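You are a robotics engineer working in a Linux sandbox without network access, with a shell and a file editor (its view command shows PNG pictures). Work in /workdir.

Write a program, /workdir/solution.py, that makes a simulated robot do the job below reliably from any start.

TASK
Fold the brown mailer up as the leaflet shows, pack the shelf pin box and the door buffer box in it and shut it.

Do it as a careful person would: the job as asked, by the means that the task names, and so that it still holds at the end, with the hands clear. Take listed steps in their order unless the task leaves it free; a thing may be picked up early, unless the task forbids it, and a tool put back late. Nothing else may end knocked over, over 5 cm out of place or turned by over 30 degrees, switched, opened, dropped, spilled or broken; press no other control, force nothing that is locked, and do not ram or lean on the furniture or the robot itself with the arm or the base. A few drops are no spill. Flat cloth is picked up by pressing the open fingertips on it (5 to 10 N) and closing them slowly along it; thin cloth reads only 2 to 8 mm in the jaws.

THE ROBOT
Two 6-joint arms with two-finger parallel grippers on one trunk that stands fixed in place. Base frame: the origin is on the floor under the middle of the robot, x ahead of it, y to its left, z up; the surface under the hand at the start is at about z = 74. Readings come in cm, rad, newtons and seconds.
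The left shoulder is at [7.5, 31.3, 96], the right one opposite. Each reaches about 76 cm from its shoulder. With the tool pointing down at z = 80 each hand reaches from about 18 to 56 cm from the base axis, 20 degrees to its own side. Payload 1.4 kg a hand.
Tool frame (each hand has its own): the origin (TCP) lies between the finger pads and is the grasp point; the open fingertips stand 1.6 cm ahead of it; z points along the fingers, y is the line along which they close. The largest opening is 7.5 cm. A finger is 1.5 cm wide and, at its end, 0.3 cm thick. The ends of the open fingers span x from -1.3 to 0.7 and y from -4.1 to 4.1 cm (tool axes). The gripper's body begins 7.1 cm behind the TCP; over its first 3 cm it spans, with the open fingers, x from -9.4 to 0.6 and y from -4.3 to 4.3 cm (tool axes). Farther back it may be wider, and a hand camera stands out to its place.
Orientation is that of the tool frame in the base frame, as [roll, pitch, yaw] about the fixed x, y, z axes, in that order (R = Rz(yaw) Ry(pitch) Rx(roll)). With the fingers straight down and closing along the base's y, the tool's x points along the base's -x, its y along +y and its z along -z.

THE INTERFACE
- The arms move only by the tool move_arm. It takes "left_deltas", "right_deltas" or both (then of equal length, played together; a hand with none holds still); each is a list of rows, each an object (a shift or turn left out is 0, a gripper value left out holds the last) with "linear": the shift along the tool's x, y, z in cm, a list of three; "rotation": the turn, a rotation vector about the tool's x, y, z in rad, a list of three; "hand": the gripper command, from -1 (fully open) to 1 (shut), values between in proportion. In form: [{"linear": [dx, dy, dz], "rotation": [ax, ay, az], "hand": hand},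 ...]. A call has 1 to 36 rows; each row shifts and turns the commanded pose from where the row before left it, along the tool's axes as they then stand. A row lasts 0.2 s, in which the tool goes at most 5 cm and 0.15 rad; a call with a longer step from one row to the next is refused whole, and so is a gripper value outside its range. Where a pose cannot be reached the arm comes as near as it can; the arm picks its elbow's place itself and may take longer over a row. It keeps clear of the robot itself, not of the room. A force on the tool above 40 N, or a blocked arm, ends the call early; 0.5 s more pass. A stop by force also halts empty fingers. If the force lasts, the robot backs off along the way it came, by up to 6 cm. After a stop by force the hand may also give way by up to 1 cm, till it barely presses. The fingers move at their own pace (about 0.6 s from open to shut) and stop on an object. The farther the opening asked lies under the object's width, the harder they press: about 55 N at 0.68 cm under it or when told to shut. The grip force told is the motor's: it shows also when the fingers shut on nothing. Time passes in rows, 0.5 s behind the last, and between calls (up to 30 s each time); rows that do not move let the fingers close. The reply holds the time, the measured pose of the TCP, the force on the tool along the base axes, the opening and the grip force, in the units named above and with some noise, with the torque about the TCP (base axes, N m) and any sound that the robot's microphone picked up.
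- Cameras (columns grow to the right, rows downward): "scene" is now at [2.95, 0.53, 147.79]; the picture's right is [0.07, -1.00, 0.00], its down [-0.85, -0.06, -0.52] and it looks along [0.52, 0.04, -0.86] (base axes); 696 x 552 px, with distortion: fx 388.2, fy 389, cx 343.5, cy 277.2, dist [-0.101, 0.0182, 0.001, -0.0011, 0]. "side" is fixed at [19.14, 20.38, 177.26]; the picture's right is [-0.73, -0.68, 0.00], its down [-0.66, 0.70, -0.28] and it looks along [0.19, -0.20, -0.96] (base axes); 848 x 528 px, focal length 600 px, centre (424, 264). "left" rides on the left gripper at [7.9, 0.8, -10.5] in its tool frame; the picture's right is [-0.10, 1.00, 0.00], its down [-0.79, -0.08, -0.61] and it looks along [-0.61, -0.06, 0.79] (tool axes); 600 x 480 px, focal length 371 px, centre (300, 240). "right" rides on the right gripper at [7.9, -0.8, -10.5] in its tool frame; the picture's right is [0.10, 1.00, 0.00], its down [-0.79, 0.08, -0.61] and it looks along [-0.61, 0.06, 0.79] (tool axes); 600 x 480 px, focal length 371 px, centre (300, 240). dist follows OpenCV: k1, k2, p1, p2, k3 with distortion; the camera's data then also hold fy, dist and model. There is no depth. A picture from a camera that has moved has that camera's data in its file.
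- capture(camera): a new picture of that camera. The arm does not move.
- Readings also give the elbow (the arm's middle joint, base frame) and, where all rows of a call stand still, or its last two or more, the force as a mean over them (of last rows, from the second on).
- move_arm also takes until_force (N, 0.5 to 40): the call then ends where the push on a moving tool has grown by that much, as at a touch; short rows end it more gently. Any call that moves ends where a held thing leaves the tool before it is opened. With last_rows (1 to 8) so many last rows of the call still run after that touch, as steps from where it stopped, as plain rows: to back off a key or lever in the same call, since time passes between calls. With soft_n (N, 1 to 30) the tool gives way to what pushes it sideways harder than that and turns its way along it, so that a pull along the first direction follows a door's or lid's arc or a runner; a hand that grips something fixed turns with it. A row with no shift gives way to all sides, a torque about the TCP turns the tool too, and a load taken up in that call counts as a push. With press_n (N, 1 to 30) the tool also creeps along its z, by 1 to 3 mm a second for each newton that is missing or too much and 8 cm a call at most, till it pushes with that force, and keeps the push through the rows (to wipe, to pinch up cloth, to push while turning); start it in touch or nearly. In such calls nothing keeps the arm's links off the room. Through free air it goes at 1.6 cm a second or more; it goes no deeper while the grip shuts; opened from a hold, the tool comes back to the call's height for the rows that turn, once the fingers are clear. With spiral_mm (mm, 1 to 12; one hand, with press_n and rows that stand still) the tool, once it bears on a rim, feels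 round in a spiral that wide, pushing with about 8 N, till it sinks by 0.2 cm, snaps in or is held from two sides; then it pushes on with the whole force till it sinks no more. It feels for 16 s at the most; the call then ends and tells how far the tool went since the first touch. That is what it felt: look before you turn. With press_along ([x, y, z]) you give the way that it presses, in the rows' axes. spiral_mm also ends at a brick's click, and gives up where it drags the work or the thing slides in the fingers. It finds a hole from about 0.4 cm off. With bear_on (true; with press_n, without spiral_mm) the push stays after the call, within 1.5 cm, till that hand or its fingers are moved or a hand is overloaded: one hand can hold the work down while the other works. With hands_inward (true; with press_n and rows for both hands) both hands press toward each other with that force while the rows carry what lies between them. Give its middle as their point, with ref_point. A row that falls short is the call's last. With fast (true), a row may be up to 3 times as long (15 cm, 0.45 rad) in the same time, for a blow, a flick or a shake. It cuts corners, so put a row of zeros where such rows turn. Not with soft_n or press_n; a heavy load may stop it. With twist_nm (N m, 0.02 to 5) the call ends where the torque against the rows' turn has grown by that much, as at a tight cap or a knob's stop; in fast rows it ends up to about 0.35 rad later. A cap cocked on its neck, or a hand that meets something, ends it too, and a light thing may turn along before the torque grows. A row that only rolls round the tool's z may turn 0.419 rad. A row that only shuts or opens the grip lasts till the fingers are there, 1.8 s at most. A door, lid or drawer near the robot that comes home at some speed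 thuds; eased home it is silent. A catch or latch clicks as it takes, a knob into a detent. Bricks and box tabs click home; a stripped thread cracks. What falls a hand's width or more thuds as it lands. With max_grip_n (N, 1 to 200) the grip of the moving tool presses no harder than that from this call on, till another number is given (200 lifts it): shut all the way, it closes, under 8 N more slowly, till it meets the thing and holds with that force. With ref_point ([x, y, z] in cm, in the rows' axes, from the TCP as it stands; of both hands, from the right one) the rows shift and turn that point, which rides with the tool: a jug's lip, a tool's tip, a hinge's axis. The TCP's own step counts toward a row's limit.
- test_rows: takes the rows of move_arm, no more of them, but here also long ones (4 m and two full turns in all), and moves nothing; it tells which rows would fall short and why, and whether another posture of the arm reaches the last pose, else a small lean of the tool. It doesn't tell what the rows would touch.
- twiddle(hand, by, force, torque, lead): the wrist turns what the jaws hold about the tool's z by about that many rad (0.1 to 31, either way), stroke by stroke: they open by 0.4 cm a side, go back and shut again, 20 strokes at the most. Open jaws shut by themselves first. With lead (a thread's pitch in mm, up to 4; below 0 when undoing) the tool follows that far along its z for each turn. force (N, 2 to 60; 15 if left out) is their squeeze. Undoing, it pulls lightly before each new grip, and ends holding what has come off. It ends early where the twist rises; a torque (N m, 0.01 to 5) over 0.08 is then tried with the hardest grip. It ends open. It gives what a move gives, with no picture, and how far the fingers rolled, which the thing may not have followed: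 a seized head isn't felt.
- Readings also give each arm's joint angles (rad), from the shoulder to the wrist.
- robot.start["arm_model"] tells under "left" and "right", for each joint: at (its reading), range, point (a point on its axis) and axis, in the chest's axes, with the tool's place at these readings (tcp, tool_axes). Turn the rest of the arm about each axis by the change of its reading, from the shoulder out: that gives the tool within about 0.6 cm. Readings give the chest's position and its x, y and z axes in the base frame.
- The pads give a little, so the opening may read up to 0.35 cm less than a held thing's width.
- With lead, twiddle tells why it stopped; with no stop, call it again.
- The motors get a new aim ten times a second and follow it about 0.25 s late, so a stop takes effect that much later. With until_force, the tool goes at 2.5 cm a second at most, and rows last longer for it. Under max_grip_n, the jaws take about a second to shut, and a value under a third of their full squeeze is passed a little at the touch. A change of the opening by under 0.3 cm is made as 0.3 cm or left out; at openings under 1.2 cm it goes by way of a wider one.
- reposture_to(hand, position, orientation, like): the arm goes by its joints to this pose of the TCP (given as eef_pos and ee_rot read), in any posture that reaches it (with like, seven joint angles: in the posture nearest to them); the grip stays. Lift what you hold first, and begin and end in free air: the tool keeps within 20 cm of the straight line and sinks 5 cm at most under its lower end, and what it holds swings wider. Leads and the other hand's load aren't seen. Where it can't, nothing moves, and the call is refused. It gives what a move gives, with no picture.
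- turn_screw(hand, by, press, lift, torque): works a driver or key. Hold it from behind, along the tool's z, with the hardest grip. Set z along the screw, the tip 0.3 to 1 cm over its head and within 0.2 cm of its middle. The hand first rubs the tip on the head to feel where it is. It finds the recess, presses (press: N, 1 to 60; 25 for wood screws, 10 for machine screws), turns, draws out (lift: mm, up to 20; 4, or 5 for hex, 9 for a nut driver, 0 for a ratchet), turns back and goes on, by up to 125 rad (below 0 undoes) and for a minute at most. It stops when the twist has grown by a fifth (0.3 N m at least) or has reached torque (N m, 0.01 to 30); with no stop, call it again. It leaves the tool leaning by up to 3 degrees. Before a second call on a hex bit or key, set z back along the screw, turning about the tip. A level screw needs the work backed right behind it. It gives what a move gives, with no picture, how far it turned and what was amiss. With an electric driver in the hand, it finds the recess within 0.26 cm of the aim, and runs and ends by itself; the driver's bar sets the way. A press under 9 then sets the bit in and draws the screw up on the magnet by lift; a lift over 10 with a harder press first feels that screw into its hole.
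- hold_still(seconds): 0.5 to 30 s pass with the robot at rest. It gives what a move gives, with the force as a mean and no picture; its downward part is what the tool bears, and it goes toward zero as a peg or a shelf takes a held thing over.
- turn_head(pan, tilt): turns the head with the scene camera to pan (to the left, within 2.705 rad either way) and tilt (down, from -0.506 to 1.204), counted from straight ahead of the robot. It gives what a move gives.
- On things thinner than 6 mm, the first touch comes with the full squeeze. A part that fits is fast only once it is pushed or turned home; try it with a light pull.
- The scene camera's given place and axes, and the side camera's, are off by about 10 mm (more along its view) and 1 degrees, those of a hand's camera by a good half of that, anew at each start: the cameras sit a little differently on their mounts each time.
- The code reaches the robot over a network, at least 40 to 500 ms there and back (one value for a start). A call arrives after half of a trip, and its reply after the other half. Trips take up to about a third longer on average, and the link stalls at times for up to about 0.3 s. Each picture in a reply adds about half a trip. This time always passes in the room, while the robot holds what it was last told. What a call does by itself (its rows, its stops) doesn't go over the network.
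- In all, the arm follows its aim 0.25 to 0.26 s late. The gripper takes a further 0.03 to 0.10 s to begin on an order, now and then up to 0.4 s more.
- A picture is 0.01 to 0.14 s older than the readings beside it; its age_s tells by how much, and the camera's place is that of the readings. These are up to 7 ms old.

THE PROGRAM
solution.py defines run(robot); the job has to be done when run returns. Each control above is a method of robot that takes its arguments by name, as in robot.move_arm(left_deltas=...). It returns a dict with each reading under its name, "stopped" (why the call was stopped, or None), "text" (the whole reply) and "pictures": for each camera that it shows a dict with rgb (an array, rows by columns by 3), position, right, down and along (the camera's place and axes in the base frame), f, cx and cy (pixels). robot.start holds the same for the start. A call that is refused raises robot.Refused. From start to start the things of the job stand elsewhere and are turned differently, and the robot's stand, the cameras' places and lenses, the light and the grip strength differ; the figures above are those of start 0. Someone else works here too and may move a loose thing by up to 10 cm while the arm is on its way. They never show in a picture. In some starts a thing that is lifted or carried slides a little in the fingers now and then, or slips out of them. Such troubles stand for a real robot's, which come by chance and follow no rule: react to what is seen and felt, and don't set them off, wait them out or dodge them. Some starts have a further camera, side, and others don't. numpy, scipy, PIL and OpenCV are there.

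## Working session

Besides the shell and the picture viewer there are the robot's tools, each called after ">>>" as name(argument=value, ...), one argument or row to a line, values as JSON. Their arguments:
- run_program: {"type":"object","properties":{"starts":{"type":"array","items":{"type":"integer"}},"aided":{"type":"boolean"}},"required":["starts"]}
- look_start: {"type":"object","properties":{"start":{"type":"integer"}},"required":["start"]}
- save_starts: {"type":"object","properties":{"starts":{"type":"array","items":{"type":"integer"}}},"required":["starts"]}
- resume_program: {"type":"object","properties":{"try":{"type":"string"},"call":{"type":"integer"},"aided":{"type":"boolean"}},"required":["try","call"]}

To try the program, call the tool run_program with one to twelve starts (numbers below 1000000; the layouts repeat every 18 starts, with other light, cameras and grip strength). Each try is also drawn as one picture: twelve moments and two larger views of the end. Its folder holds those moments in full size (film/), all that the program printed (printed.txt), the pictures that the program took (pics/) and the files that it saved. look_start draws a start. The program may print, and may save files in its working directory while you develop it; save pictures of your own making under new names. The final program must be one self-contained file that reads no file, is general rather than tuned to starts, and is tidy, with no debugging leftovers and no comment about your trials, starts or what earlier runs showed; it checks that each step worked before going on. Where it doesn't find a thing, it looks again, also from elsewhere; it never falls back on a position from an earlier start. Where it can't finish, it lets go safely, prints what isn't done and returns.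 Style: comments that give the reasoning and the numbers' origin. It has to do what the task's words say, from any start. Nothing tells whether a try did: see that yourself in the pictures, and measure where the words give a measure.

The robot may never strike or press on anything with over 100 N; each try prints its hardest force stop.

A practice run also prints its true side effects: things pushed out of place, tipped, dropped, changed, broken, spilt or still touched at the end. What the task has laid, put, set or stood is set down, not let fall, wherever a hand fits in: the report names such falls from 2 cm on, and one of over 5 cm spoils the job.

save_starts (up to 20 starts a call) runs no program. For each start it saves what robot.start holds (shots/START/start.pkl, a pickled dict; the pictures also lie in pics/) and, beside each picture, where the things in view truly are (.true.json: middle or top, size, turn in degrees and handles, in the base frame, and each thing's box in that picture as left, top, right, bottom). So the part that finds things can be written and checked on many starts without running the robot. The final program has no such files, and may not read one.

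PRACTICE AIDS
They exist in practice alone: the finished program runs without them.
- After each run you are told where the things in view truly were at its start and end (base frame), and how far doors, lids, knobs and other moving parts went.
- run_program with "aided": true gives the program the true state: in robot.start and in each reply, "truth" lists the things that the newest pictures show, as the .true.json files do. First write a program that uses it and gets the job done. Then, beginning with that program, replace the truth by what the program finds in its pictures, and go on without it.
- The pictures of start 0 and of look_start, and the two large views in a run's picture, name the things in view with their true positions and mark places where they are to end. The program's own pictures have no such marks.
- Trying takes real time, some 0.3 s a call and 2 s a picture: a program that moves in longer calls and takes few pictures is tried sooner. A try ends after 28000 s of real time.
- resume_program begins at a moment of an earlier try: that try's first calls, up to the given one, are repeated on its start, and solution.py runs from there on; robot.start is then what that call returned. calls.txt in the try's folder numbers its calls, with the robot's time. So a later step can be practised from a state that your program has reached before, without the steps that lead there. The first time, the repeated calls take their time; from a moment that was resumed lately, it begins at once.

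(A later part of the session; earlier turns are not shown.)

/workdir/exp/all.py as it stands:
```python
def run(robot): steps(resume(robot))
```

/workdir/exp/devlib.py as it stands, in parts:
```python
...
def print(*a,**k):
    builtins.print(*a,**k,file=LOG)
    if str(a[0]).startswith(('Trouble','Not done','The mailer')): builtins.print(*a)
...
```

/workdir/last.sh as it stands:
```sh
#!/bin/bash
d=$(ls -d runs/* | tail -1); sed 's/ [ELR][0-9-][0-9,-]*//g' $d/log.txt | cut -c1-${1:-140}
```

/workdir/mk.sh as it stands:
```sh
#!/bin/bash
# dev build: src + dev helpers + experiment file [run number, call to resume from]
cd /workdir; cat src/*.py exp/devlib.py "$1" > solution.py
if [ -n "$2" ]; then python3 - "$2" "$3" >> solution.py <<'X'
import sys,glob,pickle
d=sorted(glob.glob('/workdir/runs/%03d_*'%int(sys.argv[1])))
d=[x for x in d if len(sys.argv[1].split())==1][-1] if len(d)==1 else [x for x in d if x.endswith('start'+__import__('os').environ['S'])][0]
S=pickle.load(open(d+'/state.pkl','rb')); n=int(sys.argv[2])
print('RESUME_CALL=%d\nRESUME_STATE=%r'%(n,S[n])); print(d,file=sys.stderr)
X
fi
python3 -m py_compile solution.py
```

```bash
cd /workdir && ./last.sh 200; ls runs | sed 's/.*start//' | sort -n | uniq | awk '$1>100000' | tr '\n' ' '
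```

```text
#382 wait 0.5 | T 42.9 -1.8 -97 f90 b91 l52 t55 W90,91
STEP shut the lid #382 t979 T 42.9 -1.8 -97 f90 b91 l52 t55 W90,91 s[43.4, 2.1, 75.2]173 d[42.8, -6.1, 75.2]-7
  LOOK 42.2 -0.2 -95 f90 b90 l52 t55 W92,92 | T 42.9 -1.8 -97 f90 b91 l52 t55 W90,91
#384 inspect<_inspected l -44.6,-23.8,24.7 e-0.1,0.1,-0.3 F-0,1,-1 g7.50/0.1 | T 42.9 -1.8 -97 f90 b91 l52 t55 W90,91
#385 inspect<_inspected r 17.4,-0.1,20.0 e0.4,-0.1,0.0 F2,-3,-2 g7.50/0.0 | T 42.9 -1.8 -97 f90 b91 l52 t55 W90,91
  INSPECT lid 53.5(52.2) tuck 56.2(55.0)
#387 tuck_in<shut_lid r 1.0,-2.7,19.0 e0.4,0.2,-0.1 F-3,2,2 g6.01/0.1 | T 42.9 -1.8 -97 f90 b91 l52 t55 W90,91
#388 tuck_in<shut_lid r 0.7,-5.1,11.8 e0.1,0.0,0.2 F0,0,2 g6.01/0.1 | T 42.9 -1.9 -97 f90 b91 l63 t55 W90,91
#389 tuck_in<shut_lid l -0.8,8.3,10.4 e-0.3,-0.1,-0.1 F-1,-6,-1 g0.00/38.8 | T 42.9 -1.8 -97 f90 b91 l63 t55 W90,91
#390 tuck_in<shut_lid l 1.3,7.7,4.5 e-0.2,0.5,0.0 F0,6,1 g0.00/38.7 | T 42.8 -1.9 -96 f90 b91 l63 t56 W90,91
#392 steer<tuck_in r 1.1,-3.0,8.2 e0.5,-0.2,-0.1 F-3,0,1 g6.08/3.4 l 1.5,7.1,4.8 e-0.0,-0.1,0.3 F-1,3,2 g0.00/38.4 | T 42.5 -2.0 -94 f90 b91 l72 t115 W90,91
#393 steer<tuck_in r 1.1,-3.1,7.6 e0.5,-0.0,-0.3 F-2,0,-0 g6.04/2.8 l 1.5,7.1,4.7 e-0.0,-0.1,0.2 F0,7,2 g0.00/38.6 | T 42.5 -2.0 -94 f90 b91 l75 t114 W90,91
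#394 tuck_in<shut_lid r 0.6,-3.1,8.2 e-0.0,0.0,-0.2 F-0,-0,-2 g7.50/0.0 l 1.4,7.9,4.9 e-0.1,-0.0,0.4 F-2,-6,1 g0.00/38.4 | T 42.6 -2.0 -94 f90 b91 l74 t101 W90,91
#395 lift_off<tuck_in l 1.3,7.8,13.3 e-0.2,-0.1,-0.2 F-0,-4,-3 g0.00/38.6 r 0.5,-2.9,17.4 e-0.1,0.2,-0.1 F0,-1,-2 g7.50/0.0 | T 42.6 -2.0 -94 f90 b91 l74 t101 W90,91
#396 park<look l -44.5,-23.8,25.1 e-0.1,0.1,0.1 F-2,3,1 g7.47/0.0 r 47.3,-16.1,24.7 e0.0,0.4,-0.3 F0,0,-2 g7.50/0.0 | T 42.6 -2.0 -94 f90 b91 l74 t101 W90,91
  LOOK 41.9 -0.3 -92 f90 b90 l75 t100 W92,92 | T 42.6 -2.0 -94 f90 b91 l74 t101 W90,91
#398 inspect<_inspected l -45.6,-21.7,25.1 e-0.1,0.1,0.1 F-1,2,2 g7.47/0.1 | T 42.6 -2.0 -94 f90 b91 l74 t101 W90,91
#399 inspect<_inspected r 16.9,0.3,19.7 e-0.1,0.3,-0.3 F-2,4,1 g7.50/0.2 | T 42.6 -2.0 -94 f90 b91 l74 t101 W90,91
  INSPECT lid 74.3(73.5) tuck 97.5(101.3)
#401 shut_lid<f r 0.0,-4.2,15.0 e0.0,0.3,0.1 F-2,3,2 g0.00/40.6 | T 42.6 -2.0 -94 f90 b91 l74 t101 W90,91
#402 shut_lid<f r 0.2,-4.5,6.3 e0.2,-0.0,-0.6 F1,-2,5 g0.00/40.4 | T 42.6 -2.0 -94 f89 b91 l91 t89 W90,91
#403 lift_off<shut_lid r 0.2,-4.4,15.5 e0.2,0.1,-0.4 F-0,-1,-2 g0.00/40.3 | T 42.6 -2.0 -94 f89 b91 l91 t89 W90,91
#404 wait 5 | T 42.6 -2.0 -94 f89 b91 l91 t89 W90,91
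#405 park<look r 46.5,-17.9,24.6 e0.1,0.1,-0.4 F0,1,-1 g7.50/0.1 | T 42.6 -2.0 -94 f89 b91 l91 t89 W90,91
  LOOK 41.9 -0.3 -92 f90 b90 l90 t90 W92,92 | T 42.6 -2.0 -94 f89 b91 l91 t89 W90,91
#407 inspect<_inspected l -45.6,-21.6,25.1 e-0.1,0.1,0.1 F-1,2,2 g7.47/0.0 | T 42.6 -2.0 -94 f89 b91 l91 t89 W90,91
#408 inspect<_inspected r 17.0,0.2,20.0 e0.0,0.2,0.0 F2,-4,-1 g7.50/0.0 | T 42.6 -2.0 -94 f89 b91 l91 t89 W90,91
  INSPECT lid 88.4(91.0) tuck 90.0(88.6)
#410 park<look r 46.6,-17.9,24.8 e0.2,0.2,-0.2 F1,3,2 g7.50/0.1 | T 42.6 -2.0 -94 f89 b91 l91 t89 W90,91
  LOOK 41.9 -0.3 -92 f90 b90 l88 t90 W92,92 | T 42.6 -2.0 -94 f89 b91 l91 t89 W90,91
#412 wait 0.5 | T 42.6 -2.0 -94 f89 b91 l91 t89 W90,91
END [] #412 t1050 T 42.6 -2.0 -94 f89 b91 l91 t89 W90,91 s[43.1, 2.0, 75.2]175 d[42.8, -6.1, 75.2]-7
110706 114710 116319 117964 126253 169702 200646 216851 225836 254265 264405 286658 307853 324035 333058 414139 450101 467667 474940 528240 533111 595787 624385 647238 666644 693159 720499 731727 763985 768876 788474 801454 846378 852443 853651 865861 873820 902495 921168 949596 975004 
```

```bash
cd /workdir && cp -r src old/src112 && ./mk.sh exp/all.py && python3 -c "
import random
random.seed(113)
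print([random.randrange(6000,55000)*18+l for l in range(18)])"
```

```text
[144036, 879319, 959780, 431985, 129082, 672323, 756726, 518335, 389546, 622881, 144748, 188147, 463836, 256945, 814046, 459573, 691846, 440045]
```

>>> run_program(
  starts=[144036,879319,959780,431985,129082,672323,756726,518335,389546,622881,144748,188147],
  aided=true,
)

```text
start 144036: the program ran to its end; ended at 1034 s after 393 calls; force stops 0; side effects: none; picture: runs/113_start144036/film.png
truly, at the start (base frame, cm): brown mailer middle [31.7, 6.2, 74.1], turned -125.0 degrees; shelf pin box middle [38.4, 38.9, 74.9], turned 140.0 degrees; brown mailer inside top [32.0, 5.9, 74.3], turned -125.0 degrees; door buffer box middle [43.2, -28.3, 74.9], turned 30.0 degrees; brown mailer left front ear middle [31.5, 22.8, 74.1], turned to -0.0 degrees (shut 90.0, open 0.0); brown mailer front wall middle [23.7, 11.8, 74.1], turned to 0.0 degrees (shut 90.0, open 0.0); brown mailer right outer wall middle [23.7, -5.3, 74.1], turned to 0.0 degrees (shut 90.0, open 0.0); brown mailer right wall top middle [21.7, -8.2, 74.1], turned to 0.0 degrees (shut 90.0, open 0.0); brown mailer left outer wall middle [39.7, 17.7, 74.1], turned to 0.0 degrees (shut 90.0, open 0.0); brown mailer right back ear middle [31.9, -10.4, 74.1], turned to 0.0 degrees (shut 90.0, open 0.0); brown mailer right inner wall middle [19.7, -11.0, 74.1], turned to 0.0 degrees (shut 90.0, open 0.0); brown mailer left wall top middle [41.7, 20.5, 74.1], turned to 0.0 degrees (shut 90.0, open 0.0); brown mailer left inner wall middle [43.7, 23.3, 74.1], turned to 0.0 degrees (shut 90.0, open 0.0); brown mailer back wall middle [39.7, 0.6, 74.1], turned to -0.0 degrees (shut 90.0, open 0.0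); brown mailer left back ear middle [47.3, 11.7, 74.1], turned to 0.0 degrees (shut 90.0, open 0.0); brown mailer right lid wing middle [40.9, -14.9, 74.1], turned to 0.0 degrees (shut 90.0, open 0.0)
truly, at the end (base frame, cm): brown mailer middle [42.1, -0.8, 74.1], turned -93.0 degrees; shelf pin box middle [42.5, 3.2, 75.2], turned 177.0 degrees; brown mailer inside top [42.5, -0.8, 74.3], turned -93.0 degrees; door buffer box middle [42.1, -5.0, 75.2], turned -2.0 degrees; brown mailer left wall top middle [42.6, 9.7, 80.4], turned to 91.1 degrees (shut 90.0, open 0.0); brown mailer left front ear middle [38.9, 9.9, 77.2], turned to 89.6 degrees (shut 90.0, open 0.0)
truly, parts that move: brown mailer left front ear turns from 90 (shut) to 0 (open) degrees: -0 at the start, -22.3 to 159.2 on the way, 89.6 at the end; brown mailer front wall turns from 90 (shut) to 0 (open) degrees: 0 at the start, 0 to 144.4 on the way, 89.4 at the end; brown mailer right outer wall turns from 90 (shut) to 0 (open) degrees: 0 at the start, 0 to 90.4 on the way, 89.6 at the end; brown mailer right wall top turns from 90 (shut) to 0 (open) degrees: 0 at the start, -0.1 to 99.2 on the way, 89.7 at the end; brown mailer left outer wall turns from 90 (shut) to 0 (open) degrees: 0 at the start, 0 to 90.4 on the way, 89.6 at the end; brown mailer right back ear turns from 90 (shut) to 0 (open) degrees: 0 at the start, -13.8 to 151.5 on the way, 89.6 at the end; brown mailer right inner wall turns from 90 (shut) to 0 (open) degrees: 0 at the start, 0 to 109.5 on the way, 89.6 at the end; brown mailer left wall top turns from 90 (shut) to 0 (open) degrees: 0 at the start, -0.1 to 99.3 on the way, 91.1 at the end

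start 879319: the program ran to its end; ended at 1078 s after 402 calls; force stops 0; side effects: none; picture: runs/113_start879319/film.png
truly, at the start (base frame, cm): brown mailer middle [28.6, 3.6, 74.1], turned -65.0 degrees; shelf pin box middle [39.4, 36.8, 74.9], turned -160.0 degrees; brown mailer inside top [28.9, 3.8, 74.3], turned -65.0 degrees; door buffer box middle [43.1, -24.3, 74.9], turned 171.0 degrees; brown mailer right front ear middle [25.6, -12.7, 74.1], turned to -0.0 degrees (shut 90.0, open 0.0); brown mailer front wall middle [19.7, -0.6, 74.1], turned to 0.0 degrees (shut 90.0, open 0.0); brown mailer right outer wall middle [34.5, -9.0, 74.1], turned to 0.0 degrees (shut 90.0, open 0.0); brown mailer right wall top middle [36.0, -12.2, 74.1], turned to 0.0 degrees (shut 90.0, open 0.0); brown mailer right inner wall middle [37.5, -15.3, 74.1], turned to 0.0 degrees (shut 90.0, open 0.0); brown mailer right back ear middle [43.1, -4.4, 74.1], turned to 0.0 degrees (shut 90.0, open 0.0); brown mailer back wall middle [37.4, 7.8, 74.1], turned to -0.0 degrees (shut 90.0, open 0.0); brown mailer left outer wall middle [22.6, 16.3, 74.1], turned to 0.0 degrees (shut 90.0, open 0.0); brown mailer left wall top middle [21.1, 19.4, 74.1], turned to 0.0 degrees (shut 90.0, open 0.0); brown mailer right lid wing middle [51.4, 1.1, 74.1], turned to 0.0 degrees (shut 90.0, open 0.0); brown mailer left back ear middle [31.5, 19.9, 74.1], turned to 0.0 degrees (shut 90.0, open 0.0); brown mailer lid middle [46.1, 11.9, 74.1], turned to -0.0 degrees (shut 90.0, open 0.0)
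truly, at the end (base frame, cm): brown mailer middle [40.4, 1.1, 74.1], turned -93.0 degrees; shelf pin box middle [40.7, 5.1, 75.2], turned 177.0 degrees; brown mailer inside top [40.8, 1.1, 74.3], turned -93.0 degrees; door buffer box middle [40.4, -2.8, 75.2], turned 177.0 degrees; brown mailer left wall top middle [40.9, 11.6, 80.4], turned to 91.0 degrees (shut 90.0, open 0.0)
truly, parts that move: brown mailer right front ear turns from 90 (shut) to 0 (open) degrees: -0 at the start, -20.1 to 156 on the way, 89.6 at the end; brown mailer front wall turns from 90 (shut) to 0 (open) degrees: 0 at the start, 0 to 143.5 on the way, 89.3 at the end; brown mailer right outer wall turns from 90 (shut) to 0 (open) degrees: 0 at the start, 0 to 90.4 on the way, 89.6 at the end; brown mailer right wall top turns from 90 (shut) to 0 (open) degrees: 0 at the start, -0.1 to 99.2 on the way, 92.2 at the end; brown mailer right inner wall turns from 90 (shut) to 0 (open) degrees: 0 at the start, 0 to 103.2 on the way, 87.2 at the end; brown mailer right back ear turns from 90 (shut) to 0 (open) degrees: 0 at the start, -10.8 to 150.1 on the way, 89.6 at the end; brown mailer back wall turns from 90 (shut) to 0 (open) degrees: -0 at the start, -0 to 140.1 on the way, 91.1 at the end; brown mailer left outer wall turns from 90 (shut) to 0 (open) degrees: 0 at the start, 0 to 90.4 on the way, 89.6 at the end

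start 959780: the program ran to its end; ended at 1078 s after 394 calls; force stops 0; side effects: none; picture: runs/113_start959780/film.png
truly, at the start (base frame, cm): brown mailer middle [31.2, -2.2, 74.1], turned -110.0 degrees; shelf pin box middle [52.4, 49.0, 74.9], turned -168.0 degrees; brown mailer inside top [31.6, -2.3, 74.3], turned -110.0 degrees; door buffer box middle [55.1, -27.5, 74.9], turned -85.0 degrees; brown mailer right inner wall middle [24.2, -21.9, 74.1], turned to 0.0 degrees (shut 90.0, open 0.0); brown mailer right wall top middle [25.3, -18.7, 74.1], turned to 0.0 degrees (shut 90.0, open 0.0); brown mailer right back ear middle [35.8, -18.1, 74.1], turned to 0.0 degrees (shut 90.0, open 0.0); brown mailer right outer wall middle [26.5, -15.4, 74.1], turned to 0.0 degrees (shut 90.0, open 0.0); brown mailer right lid wing middle [45.6, -20.1, 74.1], turned to 0.0 degrees (shut 90.0, open 0.0); brown mailer left inner wall middle [38.2, 17.5, 74.1], turned to 0.0 degrees (shut 90.0, open 0.0); brown mailer left front ear middle [26.6, 13.8, 74.1], turned to -0.0 degrees (shut 90.0, open 0.0); brown mailer right front ear middle [17.6, -11.6, 74.1], turned to -0.0 degrees (shut 90.0, open 0.0); brown mailer left wall top middle [37.1, 14.3, 74.1], turned to 0.0 degrees (shut 90.0, open 0.0)
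truly, at the end (base frame, cm): brown mailer middle [41.9, 0.0, 74.1], turned -89.0 degrees; shelf pin box middle [42.2, 3.7, 75.2], turned -180.0 degrees; brown mailer inside top [42.3, 0.0, 74.3], turned -89.0 degrees; door buffer box middle [41.8, -4.2, 75.2], turned 1.0 degrees; brown mailer left wall top middle [41.8, 10.5, 80.4], turned to 93.5 degrees (shut 90.0, open 0.0); brown mailer left front ear middle [38.1, 10.5, 77.2], turned to 89.6 degrees (shut 90.0, open 0.0)
truly, parts that move: brown mailer right inner wall turns from 90 (shut) to 0 (open) degrees: 0 at the start, 0 to 109.8 on the way, 89.6 at the end; brown mailer right wall top turns from 90 (shut) to 0 (open) degrees: 0 at the start, -0.1 to 98.8 on the way, 89.8 at the end; brown mailer right back ear turns from 90 (shut) to 0 (open) degrees: 0 at the start, -21.9 to 155.5 on the way, 89.6 at the end; brown mailer right outer wall turns from 90 (shut) to 0 (open) degrees: 0 at the start, 0 to 90.4 on the way, 89.6 at the end; brown mailer right lid wing turns from 90 (shut) to 0 (open) degrees: 0 at the start, 0 to 165.3 on the way, 91.1 at the end; brown mailer left inner wall turns from 90 (shut) to 0 (open) degrees: 0 at the start, 0 to 104.8 on the way, 85.8 at the end; brown mailer left front ear turns from 90 (shut) to 0 (open) degrees: -0 at the start, -25.6 to 159.2 on the way, 89.6 at the end; brown mailer right front ear turns from 90 (shut) to 0 (open) degrees: -0 at the start, -25.6 to 153.2 on the way, 89.6 at the end

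start 431985: the program ran to its end; ended at 1235 s after 429 calls; force stops 0; side effects: none; picture: runs/113_start431985/film.png
truly, at the start (base frame, cm): brown mailer middle [44.5, 13.1, 74.1], turned -78.0 degrees; shelf pin box middle [53.0, 47.8, 74.9], turned 116.0 degrees; brown mailer inside top [44.9, 13.2, 74.3], turned -78.0 degrees; door buffer box middle [44.9, -29.7, 74.9], turned -117.0 degrees; brown mailer left front ear middle [32.3, 24.3, 74.1], turned to -0.0 degrees (shut 90.0, open 0.0); brown mailer left outer wall middle [41.6, 26.8, 74.1], turned to 0.0 degrees (shut 90.0, open 0.0); brown mailer left wall top middle [40.9, 30.2, 74.1], turned to 0.0 degrees (shut 90.0, open 0.0); brown mailer front wall middle [35.0, 11.1, 74.1], turned to 0.0 degrees (shut 90.0, open 0.0); brown mailer left inner wall middle [40.2, 33.6, 74.1], turned to 0.0 degrees (shut 90.0, open 0.0); brown mailer left back ear middle [51.2, 28.3, 74.1], turned to 0.0 degrees (shut 90.0, open 0.0); brown mailer back wall middle [54.2, 15.2, 74.1], turned to -0.0 degrees (shut 90.0, open 0.0); brown mailer right front ear middle [37.9, -2.1, 74.1], turned to -0.0 degrees (shut 90.0, open 0.0); brown mailer right outer wall middle [47.5, -0.6, 74.1], turned to 0.0 degrees (shut 90.0, open 0.0); brown mailer left lid wing middle [61.2, 29.0, 74.1], turned to 0.0 degrees (shut 90.0, open 0.0); brown mailer right wall top middle [48.2, -4.0, 74.1], turned to 0.0 degrees (shut 90.0, open 0.0); brown mailer lid middle [63.6, 17.2, 74.1], turned to -0.0 degrees (shut 90.0, open 0.0)
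truly, at the end (base frame, cm): brown mailer middle [42.2, 0.3, 74.1], turned -88.0 degrees; shelf pin box middle [42.4, 4.3, 75.2], turned -178.0 degrees; brown mailer inside top [42.6, 0.3, 74.3], turned -88.0 degrees; door buffer box middle [42.8, -3.5, 75.2], turned -178.0 degrees; brown mailer left wall top middle [41.9, 10.8, 80.4], turned to 91.7 degrees (shut 90.0, open 0.0); brown mailer left front ear middle [38.2, 10.7, 77.2], turned to 89.6 degrees (shut 90.0, open 0.0)
truly, parts that move: brown mailer left front ear turns from 90 (shut) to 0 (open) degrees: -0 at the start, -19 to 162.4 on the way, 89.6 at the end; brown mailer left outer wall turns from 90 (shut) to 0 (open) degrees: 0 at the start, 0 to 90.5 on the way, 89.6 at the end; brown mailer left wall top turns from 90 (shut) to 0 (open) degrees: 0 at the start, -0.1 to 99 on the way, 91.7 at the end; brown mailer front wall turns from 90 (shut) to 0 (open) degrees: 0 at the start, 0 to 143.1 on the way, 89.2 at the end; brown mailer left inner wall turns from 90 (shut) to 0 (open) degrees: 0 at the start, 0 to 109 on the way, 87.6 at the end; brown mailer left back ear turns from 90 (shut) to 0 (open) degrees: 0 at the start, -16.3 to 160.8 on the way, 89.6 at the end; brown mailer back wall turns from 90 (shut) to 0 (open) degrees: -0 at the start, -0 to 142.2 on the way, 91.2 at the end; brown mailer right front ear turns from 90 (shut) to 0 (open) degrees: -0 at the start, -19 to 148.7 on the way, 89.6 at the end
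Trouble while trying to fold the right side over and click it home: the right side is not between the fingers

start 129082: the program ran to its end; ended at 1031 s after 386 calls; force stops 0; side effects: none; picture: runs/113_start129082/film.png
truly, at the start (base frame, cm): brown mailer middle [30.3, -1.3, 74.1], turned -91.0 degrees; shelf pin box middle [39.8, 30.0, 74.9], turned -76.0 degrees; brown mailer inside top [30.7, -1.3, 74.3], turned -91.0 degrees; door buffer box middle [21.1, -36.4, 74.9], turned 23.0 degrees; brown mailer right outer wall middle [29.9, -15.3, 74.1], turned to 0.0 degrees (shut 90.0, open 0.0); brown mailer right wall top middle [29.8, -18.8, 74.1], turned to 0.0 degrees (shut 90.0, open 0.0); brown mailer right inner wall middle [29.7, -22.2, 74.1], turned to 0.0 degrees (shut 90.0, open 0.0); brown mailer left outer wall middle [30.6, 12.7, 74.1], turned to 0.0 degrees (shut 90.0, open 0.0); brown mailer right front ear middle [20.3, -14.5, 74.1], turned to -0.0 degrees (shut 90.0, open 0.0); brown mailer right back ear middle [39.6, -15.0, 74.1], turned to 0.0 degrees (shut 90.0, open 0.0); brown mailer left front ear middle [20.9, 12.4, 74.1], turned to -0.0 degrees (shut 90.0, open 0.0); brown mailer left wall top middle [30.7, 16.2, 74.1], turned to 0.0 degrees (shut 90.0, open 0.0); brown mailer front wall middle [20.5, -1.0, 74.1], turned to 0.0 degrees (shut 90.0, open 0.0); brown mailer left inner wall middle [30.8, 19.6, 74.1], turned to 0.0 degrees (shut 90.0, open 0.0); brown mailer left back ear middle [40.3, 12.0, 74.1], turned to 0.0 degrees (shut 90.0, open 0.0); brown mailer back wall middle [40.1, -1.5, 74.1], turned to -0.0 degrees (shut 90.0, open 0.0)
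truly, at the end (base frame, cm): brown mailer middle [42.6, 0.2, 74.1], turned -91.0 degrees; shelf pin box middle [42.7, 4.3, 75.2], turned 179.0 degrees; brown mailer inside top [43.0, 0.2, 74.3], turned -91.0 degrees; door buffer box middle [42.8, -4.0, 75.2], turned 0.0 degrees; brown mailer left wall top middle [42.7, 10.7, 80.5], turned to 89.8 degrees (shut 90.0, open 0.0); brown mailer left front ear middle [39.0, 10.8, 77.2], turned to 89.6 degrees (shut 90.0, open 0.0)
truly, parts that move: brown mailer right outer wall turns from 90 (shut) to 0 (open) degrees: 0 at the start, 0 to 90.4 on the way, 89.6 at the end; brown mailer right wall top turns from 90 (shut) to 0 (open) degrees: 0 at the start, 0 to 98.5 on the way, 88.1 at the end; brown mailer right inner wall turns from 90 (shut) to 0 (open) degrees: 0 at the start, 0 to 111.4 on the way, 91.3 at the end; brown mailer left outer wall turns from 90 (shut) to 0 (open) degrees: 0 at the start, 0 to 90.4 on the way, 89.6 at the end; brown mailer right front ear turns from 90 (shut) to 0 (open) degrees: -0 at the start, -22.3 to 152.8 on the way, 89.6 at the end; brown mailer right back ear turns from 90 (shut) to 0 (open) degrees: 0 at the start, -19.8 to 152.1 on the way, 89.6 at the end; brown mailer left front ear turns from 90 (shut) to 0 (open) degrees: -0 at the start, -22.3 to 156.2 on the way, 89.6 at the end; brown mailer left wall top turns from 90 (shut) to 0 (open) degrees: 0 at the start, -0.1 to 99.1 on the way, 89.8 at the end

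start 672323: the program ran to its end; ended at 1147 s after 449 calls; force stops 1, the hardest at 42 N; side effects: none; picture: runs/113_start672323/film.png
truly, at the start (base frame, cm): brown mailer middle [35.8, 5.3, 74.1], turned -87.0 degrees; shelf pin box middle [39.7, 41.1, 74.9], turned -25.0 degrees; brown mailer inside top [36.2, 5.3, 74.3], turned -87.0 degrees; door buffer box middle [41.5, -30.8, 74.9], turned -19.0 degrees; brown mailer left front ear middle [25.5, 18.3, 74.1], turned to -0.0 degrees (shut 90.0, open 0.0); brown mailer left outer wall middle [35.1, 19.3, 74.1], turned to 0.0 degrees (shut 90.0, open 0.0); brown mailer front wall middle [26.0, 4.8, 74.1], turned to 0.0 degrees (shut 90.0, open 0.0); brown mailer left wall top middle [34.9, 22.8, 74.1], turned to 0.0 degrees (shut 90.0, open 0.0); brown mailer left inner wall middle [34.8, 26.2, 74.1], turned to 0.0 degrees (shut 90.0, open 0.0); brown mailer right front ear middle [26.7, -8.6, 74.1], turned to -0.0 degrees (shut 90.0, open 0.0); brown mailer left back ear middle [44.8, 19.2, 74.1], turned to 0.0 degrees (shut 90.0, open 0.0); brown mailer right outer wall middle [36.4, -8.7, 74.1], turned to 0.0 degrees (shut 90.0, open 0.0); brown mailer right wall top middle [36.6, -12.2, 74.1], turned to 0.0 degrees (shut 90.0, open 0.0); brown mailer back wall middle [45.6, 5.7, 74.1], turned to -0.0 degrees (shut 90.0, open 0.0); brown mailer right inner wall middle [36.7, -15.6, 74.1], turned to 0.0 degrees (shut 90.0, open 0.0); brown mailer right back ear middle [46.0, -7.7, 74.1], turned to 0.0 degrees (shut 90.0, open 0.0)
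truly, at the end (base frame, cm): brown mailer middle [40.2, 0.1, 74.1], turned -86.0 degrees; shelf pin box middle [40.4, 4.2, 75.2], turned 3.0 degrees; brown mailer inside top [40.6, 0.2, 74.3], turned -86.0 degrees; door buffer box middle [40.9, -4.0, 75.2], turned 4.0 degrees; brown mailer left wall top middle [39.4, 10.6, 80.4], turned to 93.5 degrees (shut 90.0, open 0.0)
truly, parts that move: brown mailer left front ear turns from 90 (shut) to 0 (open) degrees: -0 at the start, -27.9 to 157.6 on the way, 89.6 at the end; brown mailer left outer wall turns from 90 (shut) to 0 (open) degrees: 0 at the start, 0 to 90.4 on the way, 89.6 at the end; brown mailer front wall turns from 90 (shut) to 0 (open) degrees: 0 at the start, 0 to 146.9 on the way, 89.3 at the end; brown mailer left wall top turns from 90 (shut) to 0 (open) degrees: 0 at the start, -0.1 to 99.2 on the way, 93.5 at the end; brown mailer left inner wall turns from 90 (shut) to 0 (open) degrees: 0 at the start, 0 to 105.6 on the way, 85.8 at the end; brown mailer right front ear turns from 90 (shut) to 0 (open) degrees: -0 at the start, -27.9 to 152.5 on the way, 89.6 at the end; brown mailer left back ear turns from 90 (shut) to 0 (open) degrees: 0 at the start, -13.9 to 160.1 on the way, 89.6 at the end; brown mailer right outer wall turns from 90 (shut) to 0 (open) degrees: 0 at the start, 0 to 90.4 on the way, 89.6 at the end
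Trouble while trying to fold up the front wall: stopped in row 36 (left hand): the force on the tool passed its limit at 42 N (the readings are from after the stop); the commanded pose is now the measured one
Trouble while trying to pack the shelf pin box: stopped in row 6 (left hand): the held thing left the tool; the commanded pose is now the measured one

start 756726: the program ran to its end; ended at 1127 s after 430 calls; force stops 0; side effects: none; picture: runs/113_start756726/film.png
truly, at the start (base frame, cm): brown mailer middle [43.3, -4.9, 74.1], turned 108.0 degrees; shelf pin box middle [27.4, 28.9, 74.9], turned 1.0 degrees; brown mailer inside top [42.9, -5.0, 74.3], turned 108.0 degrees; door buffer box middle [62.9, -28.6, 74.9], turned -90.0 degrees; brown mailer right inner wall middle [36.8, 15.0, 74.1], turned to 0.0 degrees (shut 90.0, open 0.0); brown mailer right wall top middle [37.9, 11.7, 74.1], turned to 0.0 degrees (shut 90.0, open 0.0); brown mailer right back ear middle [29.9, 4.9, 74.1], turned to 0.0 degrees (shut 90.0, open 0.0); brown mailer right outer wall middle [39.0, 8.4, 74.1], turned to 0.0 degrees (shut 90.0, open 0.0); brown mailer right lid wing middle [20.9, 0.5, 74.1], turned to 0.0 degrees (shut 90.0, open 0.0); brown mailer right front ear middle [48.3, 10.9, 74.1], turned to -0.0 degrees (shut 90.0, open 0.0); brown mailer back wall middle [34.0, -7.9, 74.1], turned to -0.0 degrees (shut 90.0, open 0.0); brown mailer lid middle [24.8, -10.9, 74.1], turned to 0.0 degrees (shut 90.0, open 0.0); brown mailer front wall middle [52.6, -1.8, 74.1], turned to 0.0 degrees (shut 90.0, open 0.0); brown mailer left lid wing middle [28.4, -22.4, 74.1], turned to 0.0 degrees (shut 90.0, open 0.0); brown mailer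 tuck flap middle [16.0, -13.8, 74.1], turned to -0.0 degrees (shut 90.0, open 0.0); brown mailer left back ear middle [38.3, -20.7, 74.1], turned to 0.0 degrees (shut 90.0, open 0.0)
truly, at the end (base frame, cm): brown mailer middle [41.1, -0.6, 74.1], turned -93.0 degrees; shelf pin box middle [42.2, 3.3, 75.2], turned -3.0 degrees; brown mailer inside top [41.5, -0.6, 74.3], turned -93.0 degrees; door buffer box middle [40.9, -4.8, 75.2], turned -4.0 degrees; brown mailer left wall top middle [41.7, 9.9, 80.5], turned to 89.9 degrees (shut 90.0, open 0.0)
truly, parts that move: brown mailer right inner wall turns from 90 (shut) to 0 (open) degrees: 0 at the start, 0 to 103.5 on the way, 89.2 at the end; brown mailer right wall top turns from 90 (shut) to 0 (open) degrees: 0 at the start, -0.1 to 98.5 on the way, 90.1 at the end; brown mailer right back ear turns from 90 (shut) to 0 (open) degrees: 0 at the start, -12.6 to 149.8 on the way, 89.6 at the end; brown mailer right outer wall turns from 90 (shut) to 0 (open) degrees: 0 at the start, 0 to 90.4 on the way, 89.6 at the end; brown mailer right lid wing turns from 90 (shut) to 0 (open) degrees: 0 at the start, 0 to 165.9 on the way, 91 at the end; brown mailer right front ear turns from 90 (shut) to 0 (open) degrees: -0 at the start, -24.4 to 152.3 on the way, 89.6 at the end; brown mailer back wall turns from 90 (shut) to 0 (open) degrees: -0 at the start, -0 to 140.9 on the way, 91.1 at the end; brown mailer lid turns from 90 (shut) to 0 (open) degrees: 0 at the start, -76.5 to 91 on the way, 91 at the end

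start 518335: the program ran to its end; ended at 1182 s after 401 calls; force stops 0; side effects: none; picture: runs/113_start518335/film.png
truly, at the start (base frame, cm): brown mailer middle [27.5, -1.4, 74.1], turned -115.0 degrees; shelf pin box middle [29.2, 27.7, 74.9], turned -56.0 degrees; brown mailer inside top [27.9, -1.6, 74.3], turned -115.0 degrees; door buffer box middle [51.0, -36.2, 74.9], turned -132.0 degrees; brown mailer left outer wall middle [33.4, 11.3, 74.1], turned to 0.0 degrees (shut 90.0, open 0.0); brown mailer left wall top middle [34.8, 14.4, 74.1], turned to 0.0 degrees (shut 90.0, open 0.0); brown mailer left back ear middle [41.9, 6.7, 74.1], turned to 0.0 degrees (shut 90.0, open 0.0); brown mailer left inner wall middle [36.3, 17.5, 74.1], turned to 0.0 degrees (shut 90.0, open 0.0); brown mailer left front ear middle [24.4, 14.9, 74.1], turned to -0.0 degrees (shut 90.0, open 0.0); brown mailer back wall middle [36.4, -5.6, 74.1], turned to -0.0 degrees (shut 90.0, open 0.0); brown mailer front wall middle [18.6, 2.7, 74.1], turned to 0.0 degrees (shut 90.0, open 0.0); brown mailer left lid wing middle [50.4, 1.3, 74.1], turned to 0.0 degrees (shut 90.0, open 0.0); brown mailer lid middle [45.1, -9.6, 74.1], turned to -0.0 degrees (shut 90.0, open 0.0); brown mailer right outer wall middle [21.6, -14.1, 74.1], turned to 0.0 degrees (shut 90.0, open 0.0); brown mailer right back ear middle [30.6, -17.7, 74.1], turned to 0.0 degrees (shut 90.0, open 0.0); brown mailer right wall top middle [20.2, -17.3, 74.1], turned to 0.0 degrees (shut 90.0, open 0.0)
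truly, at the end (base frame, cm): brown mailer middle [42.8, 1.3, 74.1], turned -87.0 degrees; shelf pin box middle [43.0, 5.2, 75.2], turned 3.0 degrees; brown mailer inside top [43.2, 1.3, 74.3], turned -87.0 degrees; door buffer box middle [43.4, -2.9, 75.2], turned -177.0 degrees; brown mailer left wall top middle [42.2, 11.8, 80.4], turned to 91.5 degrees (shut 90.0, open 0.0)
truly, parts that move: brown mailer left outer wall turns from 90 (shut) to 0 (open) degrees: 0 at the start, 0 to 90.4 on the way, 89.6 at the end; brown mailer left wall top turns from 90 (shut) to 0 (open) degrees: 0 at the start, -0.1 to 99.2 on the way, 91.5 at the end; brown mailer left back ear turns from 90 (shut) to 0 (open) degrees: 0 at the start, -12.9 to 156.4 on the way, 89.6 at the end; brown mailer left inner wall turns from 90 (shut) to 0 (open) degrees: 0 at the start, 0 to 106.3 on the way, 87.9 at the end; brown mailer left front ear turns from 90 (shut) to 0 (open) degrees: -0 at the start, -26 to 161.2 on the way, 89.6 at the end; brown mailer back wall turns from 90 (shut) to 0 (open) degrees: -0 at the start, -0 to 141 on the way, 91 at the end; brown mailer front wall turns from 90 (shut) to 0 (open) degrees: 0 at the start, 0 to 145.7 on the way, 89.3 at the end; brown mailer left lid wing turns from 90 (shut) to 0 (open) degrees: 0 at the start, 0 to 165.3 on the way, 91.7 at the end

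start 389546: the program ran to its end; ended at 1053 s after 402 calls; force stops 0; side effects: none; picture: runs/113_start389546/film.png
truly, at the start (base frame, cm): brown mailer middle [41.6, 3.1, 74.1], turned -67.0 degrees; shelf pin box middle [49.6, 35.2, 74.9], turned 164.0 degrees; brown mailer inside top [41.9, 3.3, 74.3], turned -67.0 degrees; door buffer box middle [35.9, -30.4, 74.9], turned 176.0 degrees; brown mailer left front ear middle [27.4, 11.8, 74.1], turned to -0.0 degrees (shut 90.0, open 0.0); brown mailer left outer wall middle [36.1, 16.0, 74.1], turned to 0.0 degrees (shut 90.0, open 0.0); brown mailer left wall top middle [34.8, 19.2, 74.1], turned to 0.0 degrees (shut 90.0, open 0.0); brown mailer left inner wall middle [33.4, 22.4, 74.1], turned to 0.0 degrees (shut 90.0, open 0.0); brown mailer front wall middle [32.6, -0.7, 74.1], turned to 0.0 degrees (shut 90.0, open 0.0); brown mailer right front ear middle [37.9, -13.1, 74.1], turned to -0.0 degrees (shut 90.0, open 0.0); brown mailer left back ear middle [45.2, 19.3, 74.1], turned to 0.0 degrees (shut 90.0, open 0.0); brown mailer back wall middle [50.6, 7.0, 74.1], turned to -0.0 degrees (shut 90.0, open 0.0); brown mailer right outer wall middle [47.0, -9.8, 74.1], turned to 0.0 degrees (shut 90.0, open 0.0); brown mailer right wall top middle [48.4, -13.0, 74.1], turned to 0.0 degrees (shut 90.0, open 0.0); brown mailer right inner wall middle [49.7, -16.1, 74.1], turned to 0.0 degrees (shut 90.0, open 0.0); brown mailer left lid wing middle [54.9, 21.9, 74.1], turned to 0.0 degrees (shut 90.0, open 0.0)
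truly, at the end (base frame, cm): brown mailer middle [40.4, 1.7, 74.1], turned -87.0 degrees; shelf pin box middle [40.4, 5.5, 75.2], turned -178.0 degrees; brown mailer inside top [40.8, 1.7, 74.3], turned -87.0 degrees; door buffer box middle [41.1, -2.4, 75.2], turned -177.0 degrees; brown mailer left wall top middle [39.9, 12.2, 80.4], turned to 92.1 degrees (shut 90.0, open 0.0); brown mailer left front ear middle [36.2, 12.0, 77.2], turned to 89.6 degrees (shut 90.0, open 0.0)
truly, parts that move: brown mailer left front ear turns from 90 (shut) to 0 (open) degrees: -0 at the start, -26.9 to 154.2 on the way, 89.6 at the end; brown mailer left outer wall turns from 90 (shut) to 0 (open) degrees: 0 at the start, 0 to 90.4 on the way, 89.6 at the end; brown mailer left wall top turns from 90 (shut) to 0 (open) degrees: 0 at the start, -0.1 to 99.4 on the way, 92.1 at the end; brown mailer left inner wall turns from 90 (shut) to 0 (open) degrees: 0 at the start, 0 to 106.5 on the way, 87.3 at the end; brown mailer front wall turns from 90 (shut) to 0 (open) degrees: 0 at the start, 0 to 146 on the way, 89.3 at the end; brown mailer right front ear turns from 90 (shut) to 0 (open) degrees: -0 at the start, -26.9 to 151.7 on the way, 89.6 at the end; brown mailer left back ear turns from 90 (shut) to 0 (open) degrees: 0 at the start, -20.1 to 159.1 on the way, 89.6 at the end; brown mailer back wall turns from 90 (shut) to 0 (open) degrees: -0 at the start, -0 to 143.6 on the way, 91 at the end

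start 622881: the program ran to its end; ended at 1113 s after 427 calls; force stops 1, the hardest at 40 N; side effects: none; picture: runs/113_start622881/film.png
truly, at the start (base frame, cm): brown mailer middle [26.9, 11.8, 74.1], turned -107.0 degrees; shelf pin box middle [42.6, 38.3, 74.9], turned 132.0 degrees; brown mailer inside top [27.3, 11.7, 74.3], turned -107.0 degrees; door buffer box middle [53.5, -11.9, 74.9], turned -132.0 degrees; brown mailer left inner wall middle [32.9, 31.8, 74.1], turned to 0.0 degrees (shut 90.0, open 0.0); brown mailer right inner wall middle [20.9, -8.2, 74.1], turned to 0.0 degrees (shut 90.0, open 0.0); brown mailer left wall top middle [32.0, 28.6, 74.1], turned to 0.0 degrees (shut 90.0, open 0.0); brown mailer left front ear middle [21.5, 27.5, 74.1], turned to -0.0 degrees (shut 90.0, open 0.0); brown mailer right wall top middle [21.9, -4.9, 74.1], turned to 0.0 degrees (shut 90.0, open 0.0); brown mailer right back ear middle [32.3, -3.9, 74.1], turned to 0.0 degrees (shut 90.0, open 0.0); brown mailer right lid wing middle [42.2, -5.4, 74.1], turned to 0.0 degrees (shut 90.0, open 0.0); brown mailer left outer wall middle [31.0, 25.2, 74.1], turned to 0.0 degrees (shut 90.0, open 0.0); brown mailer right outer wall middle [22.9, -1.6, 74.1], turned to 0.0 degrees (shut 90.0, open 0.0)
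truly, at the end (base frame, cm): brown mailer middle [42.2, 0.7, 74.1], turned -90.0 degrees; shelf pin box middle [42.5, 4.6, 75.2], turned -180.0 degrees; brown mailer inside top [42.6, 0.7, 74.3], turned -90.0 degrees; door buffer box middle [42.7, -3.2, 75.2], turned -179.0 degrees; brown mailer left wall top middle [42.2, 11.2, 80.4], turned to 91.5 degrees (shut 90.0, open 0.0); brown mailer left front ear middle [38.5, 11.2, 77.2], turned to 89.6 degrees (shut 90.0, open 0.0)
truly, parts that move: brown mailer left inner wall turns from 90 (shut) to 0 (open) degrees: 0 at the start, 0 to 103.6 on the way, 87.9 at the end; brown mailer right inner wall turns from 90 (shut) to 0 (open) degrees: 0 at the start, 0 to 110.9 on the way, 88.8 at the end; brown mailer left wall top turns from 90 (shut) to 0 (open) degrees: 0 at the start, -0.1 to 99.1 on the way, 91.5 at the end; brown mailer left front ear turns from 90 (shut) to 0 (open) degrees: -0 at the start, -27.2 to 159.7 on the way, 89.6 at the end; brown mailer right wall top turns from 90 (shut) to 0 (open) degrees: 0 at the start, -0.1 to 99 on the way, 90.6 at the end; brown mailer right back ear turns from 90 (shut) to 0 (open) degrees: 0 at the start, -21.4 to 154.9 on the way, 89.6 at the end; brown mailer right lid wing turns from 90 (shut) to 0 (open) degrees: 0 at the start, 0 to 166.5 on the way, 92.1 at the end; brown mailer left outer wall turns from 90 (shut) to 0 (open) degrees: 0 at the start, 0 to 90.5 on the way, 89.6 at the end
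Trouble while trying to fold up the front wall: stopped in row 4 (left hand): the force on the tool passed its limit at 40 N (the readings are from after the stop); the commanded pose is now the measured one
Trouble while trying to pack the shelf pin box: the fingers don't hold the shelf pin box across its width

start 144748: the program ran to its end; ended at 1071 s after 395 calls; force stops 0; side effects: none; picture: runs/113_start144748/film.png
truly, at the start (base frame, cm): brown mailer middle [42.7, 14.4, 74.1], turned -114.0 degrees; shelf pin box middle [60.9, 42.1, 74.9], turned 161.0 degrees; brown mailer inside top [43.1, 14.3, 74.3], turned -114.0 degrees; door buffer box middle [36.4, -20.1, 74.9], turned 111.0 degrees; brown mailer right inner wall middle [34.2, -4.7, 74.1], turned to 0.0 degrees (shut 90.0, open 0.0); brown mailer right wall top middle [35.6, -1.5, 74.1], turned to 0.0 degrees (shut 90.0, open 0.0); brown mailer right front ear middle [28.4, 6.1, 74.1], turned to -0.0 degrees (shut 90.0, open 0.0); brown mailer right outer wall middle [37.0, 1.6, 74.1], turned to 0.0 degrees (shut 90.0, open 0.0); brown mailer right back ear middle [46.1, -1.8, 74.1], turned to 0.0 degrees (shut 90.0, open 0.0); brown mailer front wall middle [33.8, 18.4, 74.1], turned to 0.0 degrees (shut 90.0, open 0.0); brown mailer right lid wing middle [55.7, -4.6, 74.1], turned to 0.0 degrees (shut 90.0, open 0.0); brown mailer back wall middle [51.7, 10.4, 74.1], turned to -0.0 degrees (shut 90.0, open 0.0); brown mailer left front ear middle [39.4, 30.7, 74.1], turned to -0.0 degrees (shut 90.0, open 0.0); brown mailer lid middle [60.5, 6.5, 74.1], turned to -0.0 degrees (shut 90.0, open 0.0); brown mailer left inner wall middle [51.2, 33.5, 74.1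], turned to 0.0 degrees (shut 90.0, open 0.0); brown mailer left wall top middle [49.8, 30.4, 74.1], turned to 0.0 degrees (shut 90.0, open 0.0)
truly, at the end (base frame, cm): brown mailer middle [40.3, 1.6, 74.1], turned -90.0 degrees; shelf pin box middle [40.7, 5.6, 75.2], turned 179.0 degrees; door buffer box middle [40.7, -2.8, 75.2], turned -180.0 degrees; brown mailer left wall top middle [40.3, 12.1, 80.4], turned to 91.4 degrees (shut 90.0, open 0.0); brown mailer left front ear middle [36.6, 12.1, 77.2], turned to 89.6 degrees (shut 90.0, open 0.0); brown mailer left outer wall middle [40.3, 12.5, 77.3], turned to 89.6 degrees (shut 90.0, open 0.0)
truly, parts that move: brown mailer right inner wall turns from 90 (shut) to 0 (open) degrees: 0 at the start, 0 to 111 on the way, 89.7 at the end; brown mailer right wall top turns from 90 (shut) to 0 (open) degrees: 0 at the start, -0.1 to 99 on the way, 89.7 at the end; brown mailer right front ear turns from 90 (shut) to 0 (open) degrees: -0 at the start, -21.9 to 147.4 on the way, 89.6 at the end; brown mailer right outer wall turns from 90 (shut) to 0 (open) degrees: 0 at the start, 0 to 90.4 on the way, 89.6 at the end; brown mailer right back ear turns from 90 (shut) to 0 (open) degrees: 0 at the start, -16.9 to 152.2 on the way, 89.6 at the end; brown mailer front wall turns from 90 (shut) to 0 (open) degrees: 0 at the start, 0 to 144.2 on the way, 89.3 at the end; brown mailer right lid wing turns from 90 (shut) to 0 (open) degrees: 0 at the start, 0 to 165.9 on the way, 91.1 at the end; brown mailer back wall turns from 90 (shut) to 0 (open) degrees: -0 at the start, -0 to 142.4 on the way, 91.1 at the end

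start 188147: the program ran to its end; ended at 1019 s after 387 calls; force stops 0; side effects: none; picture: runs/113_start188147/film.png
truly, at the start (base frame, cm): brown mailer middle [33.2, -1.3, 74.1], turned -87.0 degrees; shelf pin box middle [29.4, 31.2, 74.9], turned 13.0 degrees; brown mailer inside top [33.6, -1.2, 74.3], turned -87.0 degrees; door buffer box middle [28.2, -37.7, 74.9], turned 40.0 degrees; brown mailer right inner wall middle [34.5, -22.1, 74.1], turned to 0.0 degrees (shut 90.0, open 0.0); brown mailer right wall top middle [34.3, -18.7, 74.1], turned to 0.0 degrees (shut 90.0, open 0.0); brown mailer right outer wall middle [34.1, -15.2, 74.1], turned to 0.0 degrees (shut 90.0, open 0.0); brown mailer left outer wall middle [32.4, 12.7, 74.1], turned to 0.0 degrees (shut 90.0, open 0.0); brown mailer left wall top middle [32.2, 16.2, 74.1], turned to 0.0 degrees (shut 90.0, open 0.0); brown mailer right front ear middle [24.4, -15.3, 74.1], turned to -0.0 degrees (shut 90.0, open 0.0); brown mailer left inner wall middle [32.0, 19.6, 74.1], turned to 0.0 degrees (shut 90.0, open 0.0); brown mailer right back ear middle [43.7, -14.1, 74.1], turned to 0.0 degrees (shut 90.0, open 0.0); brown mailer left front ear middle [22.8, 11.6, 74.1], turned to -0.0 degrees (shut 90.0, open 0.0); brown mailer left back ear middle [42.1, 12.8, 74.1], turned to 0.0 degrees (shut 90.0, open 0.0); brown mailer front wall middle [23.5, -1.8, 74.1], turned to 0.0 degrees (shut 90.0, open 0.0); brown mailer back wall middle [43.0, -0.7, 74.1], turned to -0.0 degrees (shut 90.0, open 0.0)
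truly, at the end (base frame, cm): brown mailer middle [42.9, 0.5, 74.1], turned -88.0 degrees; shelf pin box middle [43.1, 4.5, 75.2], turned 1.0 degrees; brown mailer inside top [43.3, 0.5, 74.3], turned -88.0 degrees; door buffer box middle [43.2, -3.9, 75.2], turned 2.0 degrees
truly, parts that move: brown mailer right inner wall turns from 90 (shut) to 0 (open) degrees: 0 at the start, 0 to 107.1 on the way, 90.3 at the end; brown mailer right wall top turns from 90 (shut) to 0 (open) degrees: 0 at the start, -0.1 to 99.1 on the way, 89.1 at the end; brown mailer right outer wall turns from 90 (shut) to 0 (open) degrees: 0 at the start, 0 to 90.4 on the way, 89.6 at the end; brown mailer left outer wall turns from 90 (shut) to 0 (open) degrees: 0 at the start, 0 to 90.4 on the way, 89.6 at the end; brown mailer left wall top turns from 90 (shut) to 0 (open) degrees: 0 at the start, -0.1 to 98.6 on the way, 90.7 at the end; brown mailer right front ear turns from 90 (shut) to 0 (open) degrees: -0 at the start, -14.4 to 149.9 on the way, 89.6 at the end; brown mailer left inner wall turns from 90 (shut) to 0 (open) degrees: 0 at the start, 0 to 109.2 on the way, 88.7 at the end; brown mailer right back ear turns from 90 (shut) to 0 (open) degrees: 0 at the start, -13.9 to 148.9 on the way, 89.6 at the end
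```

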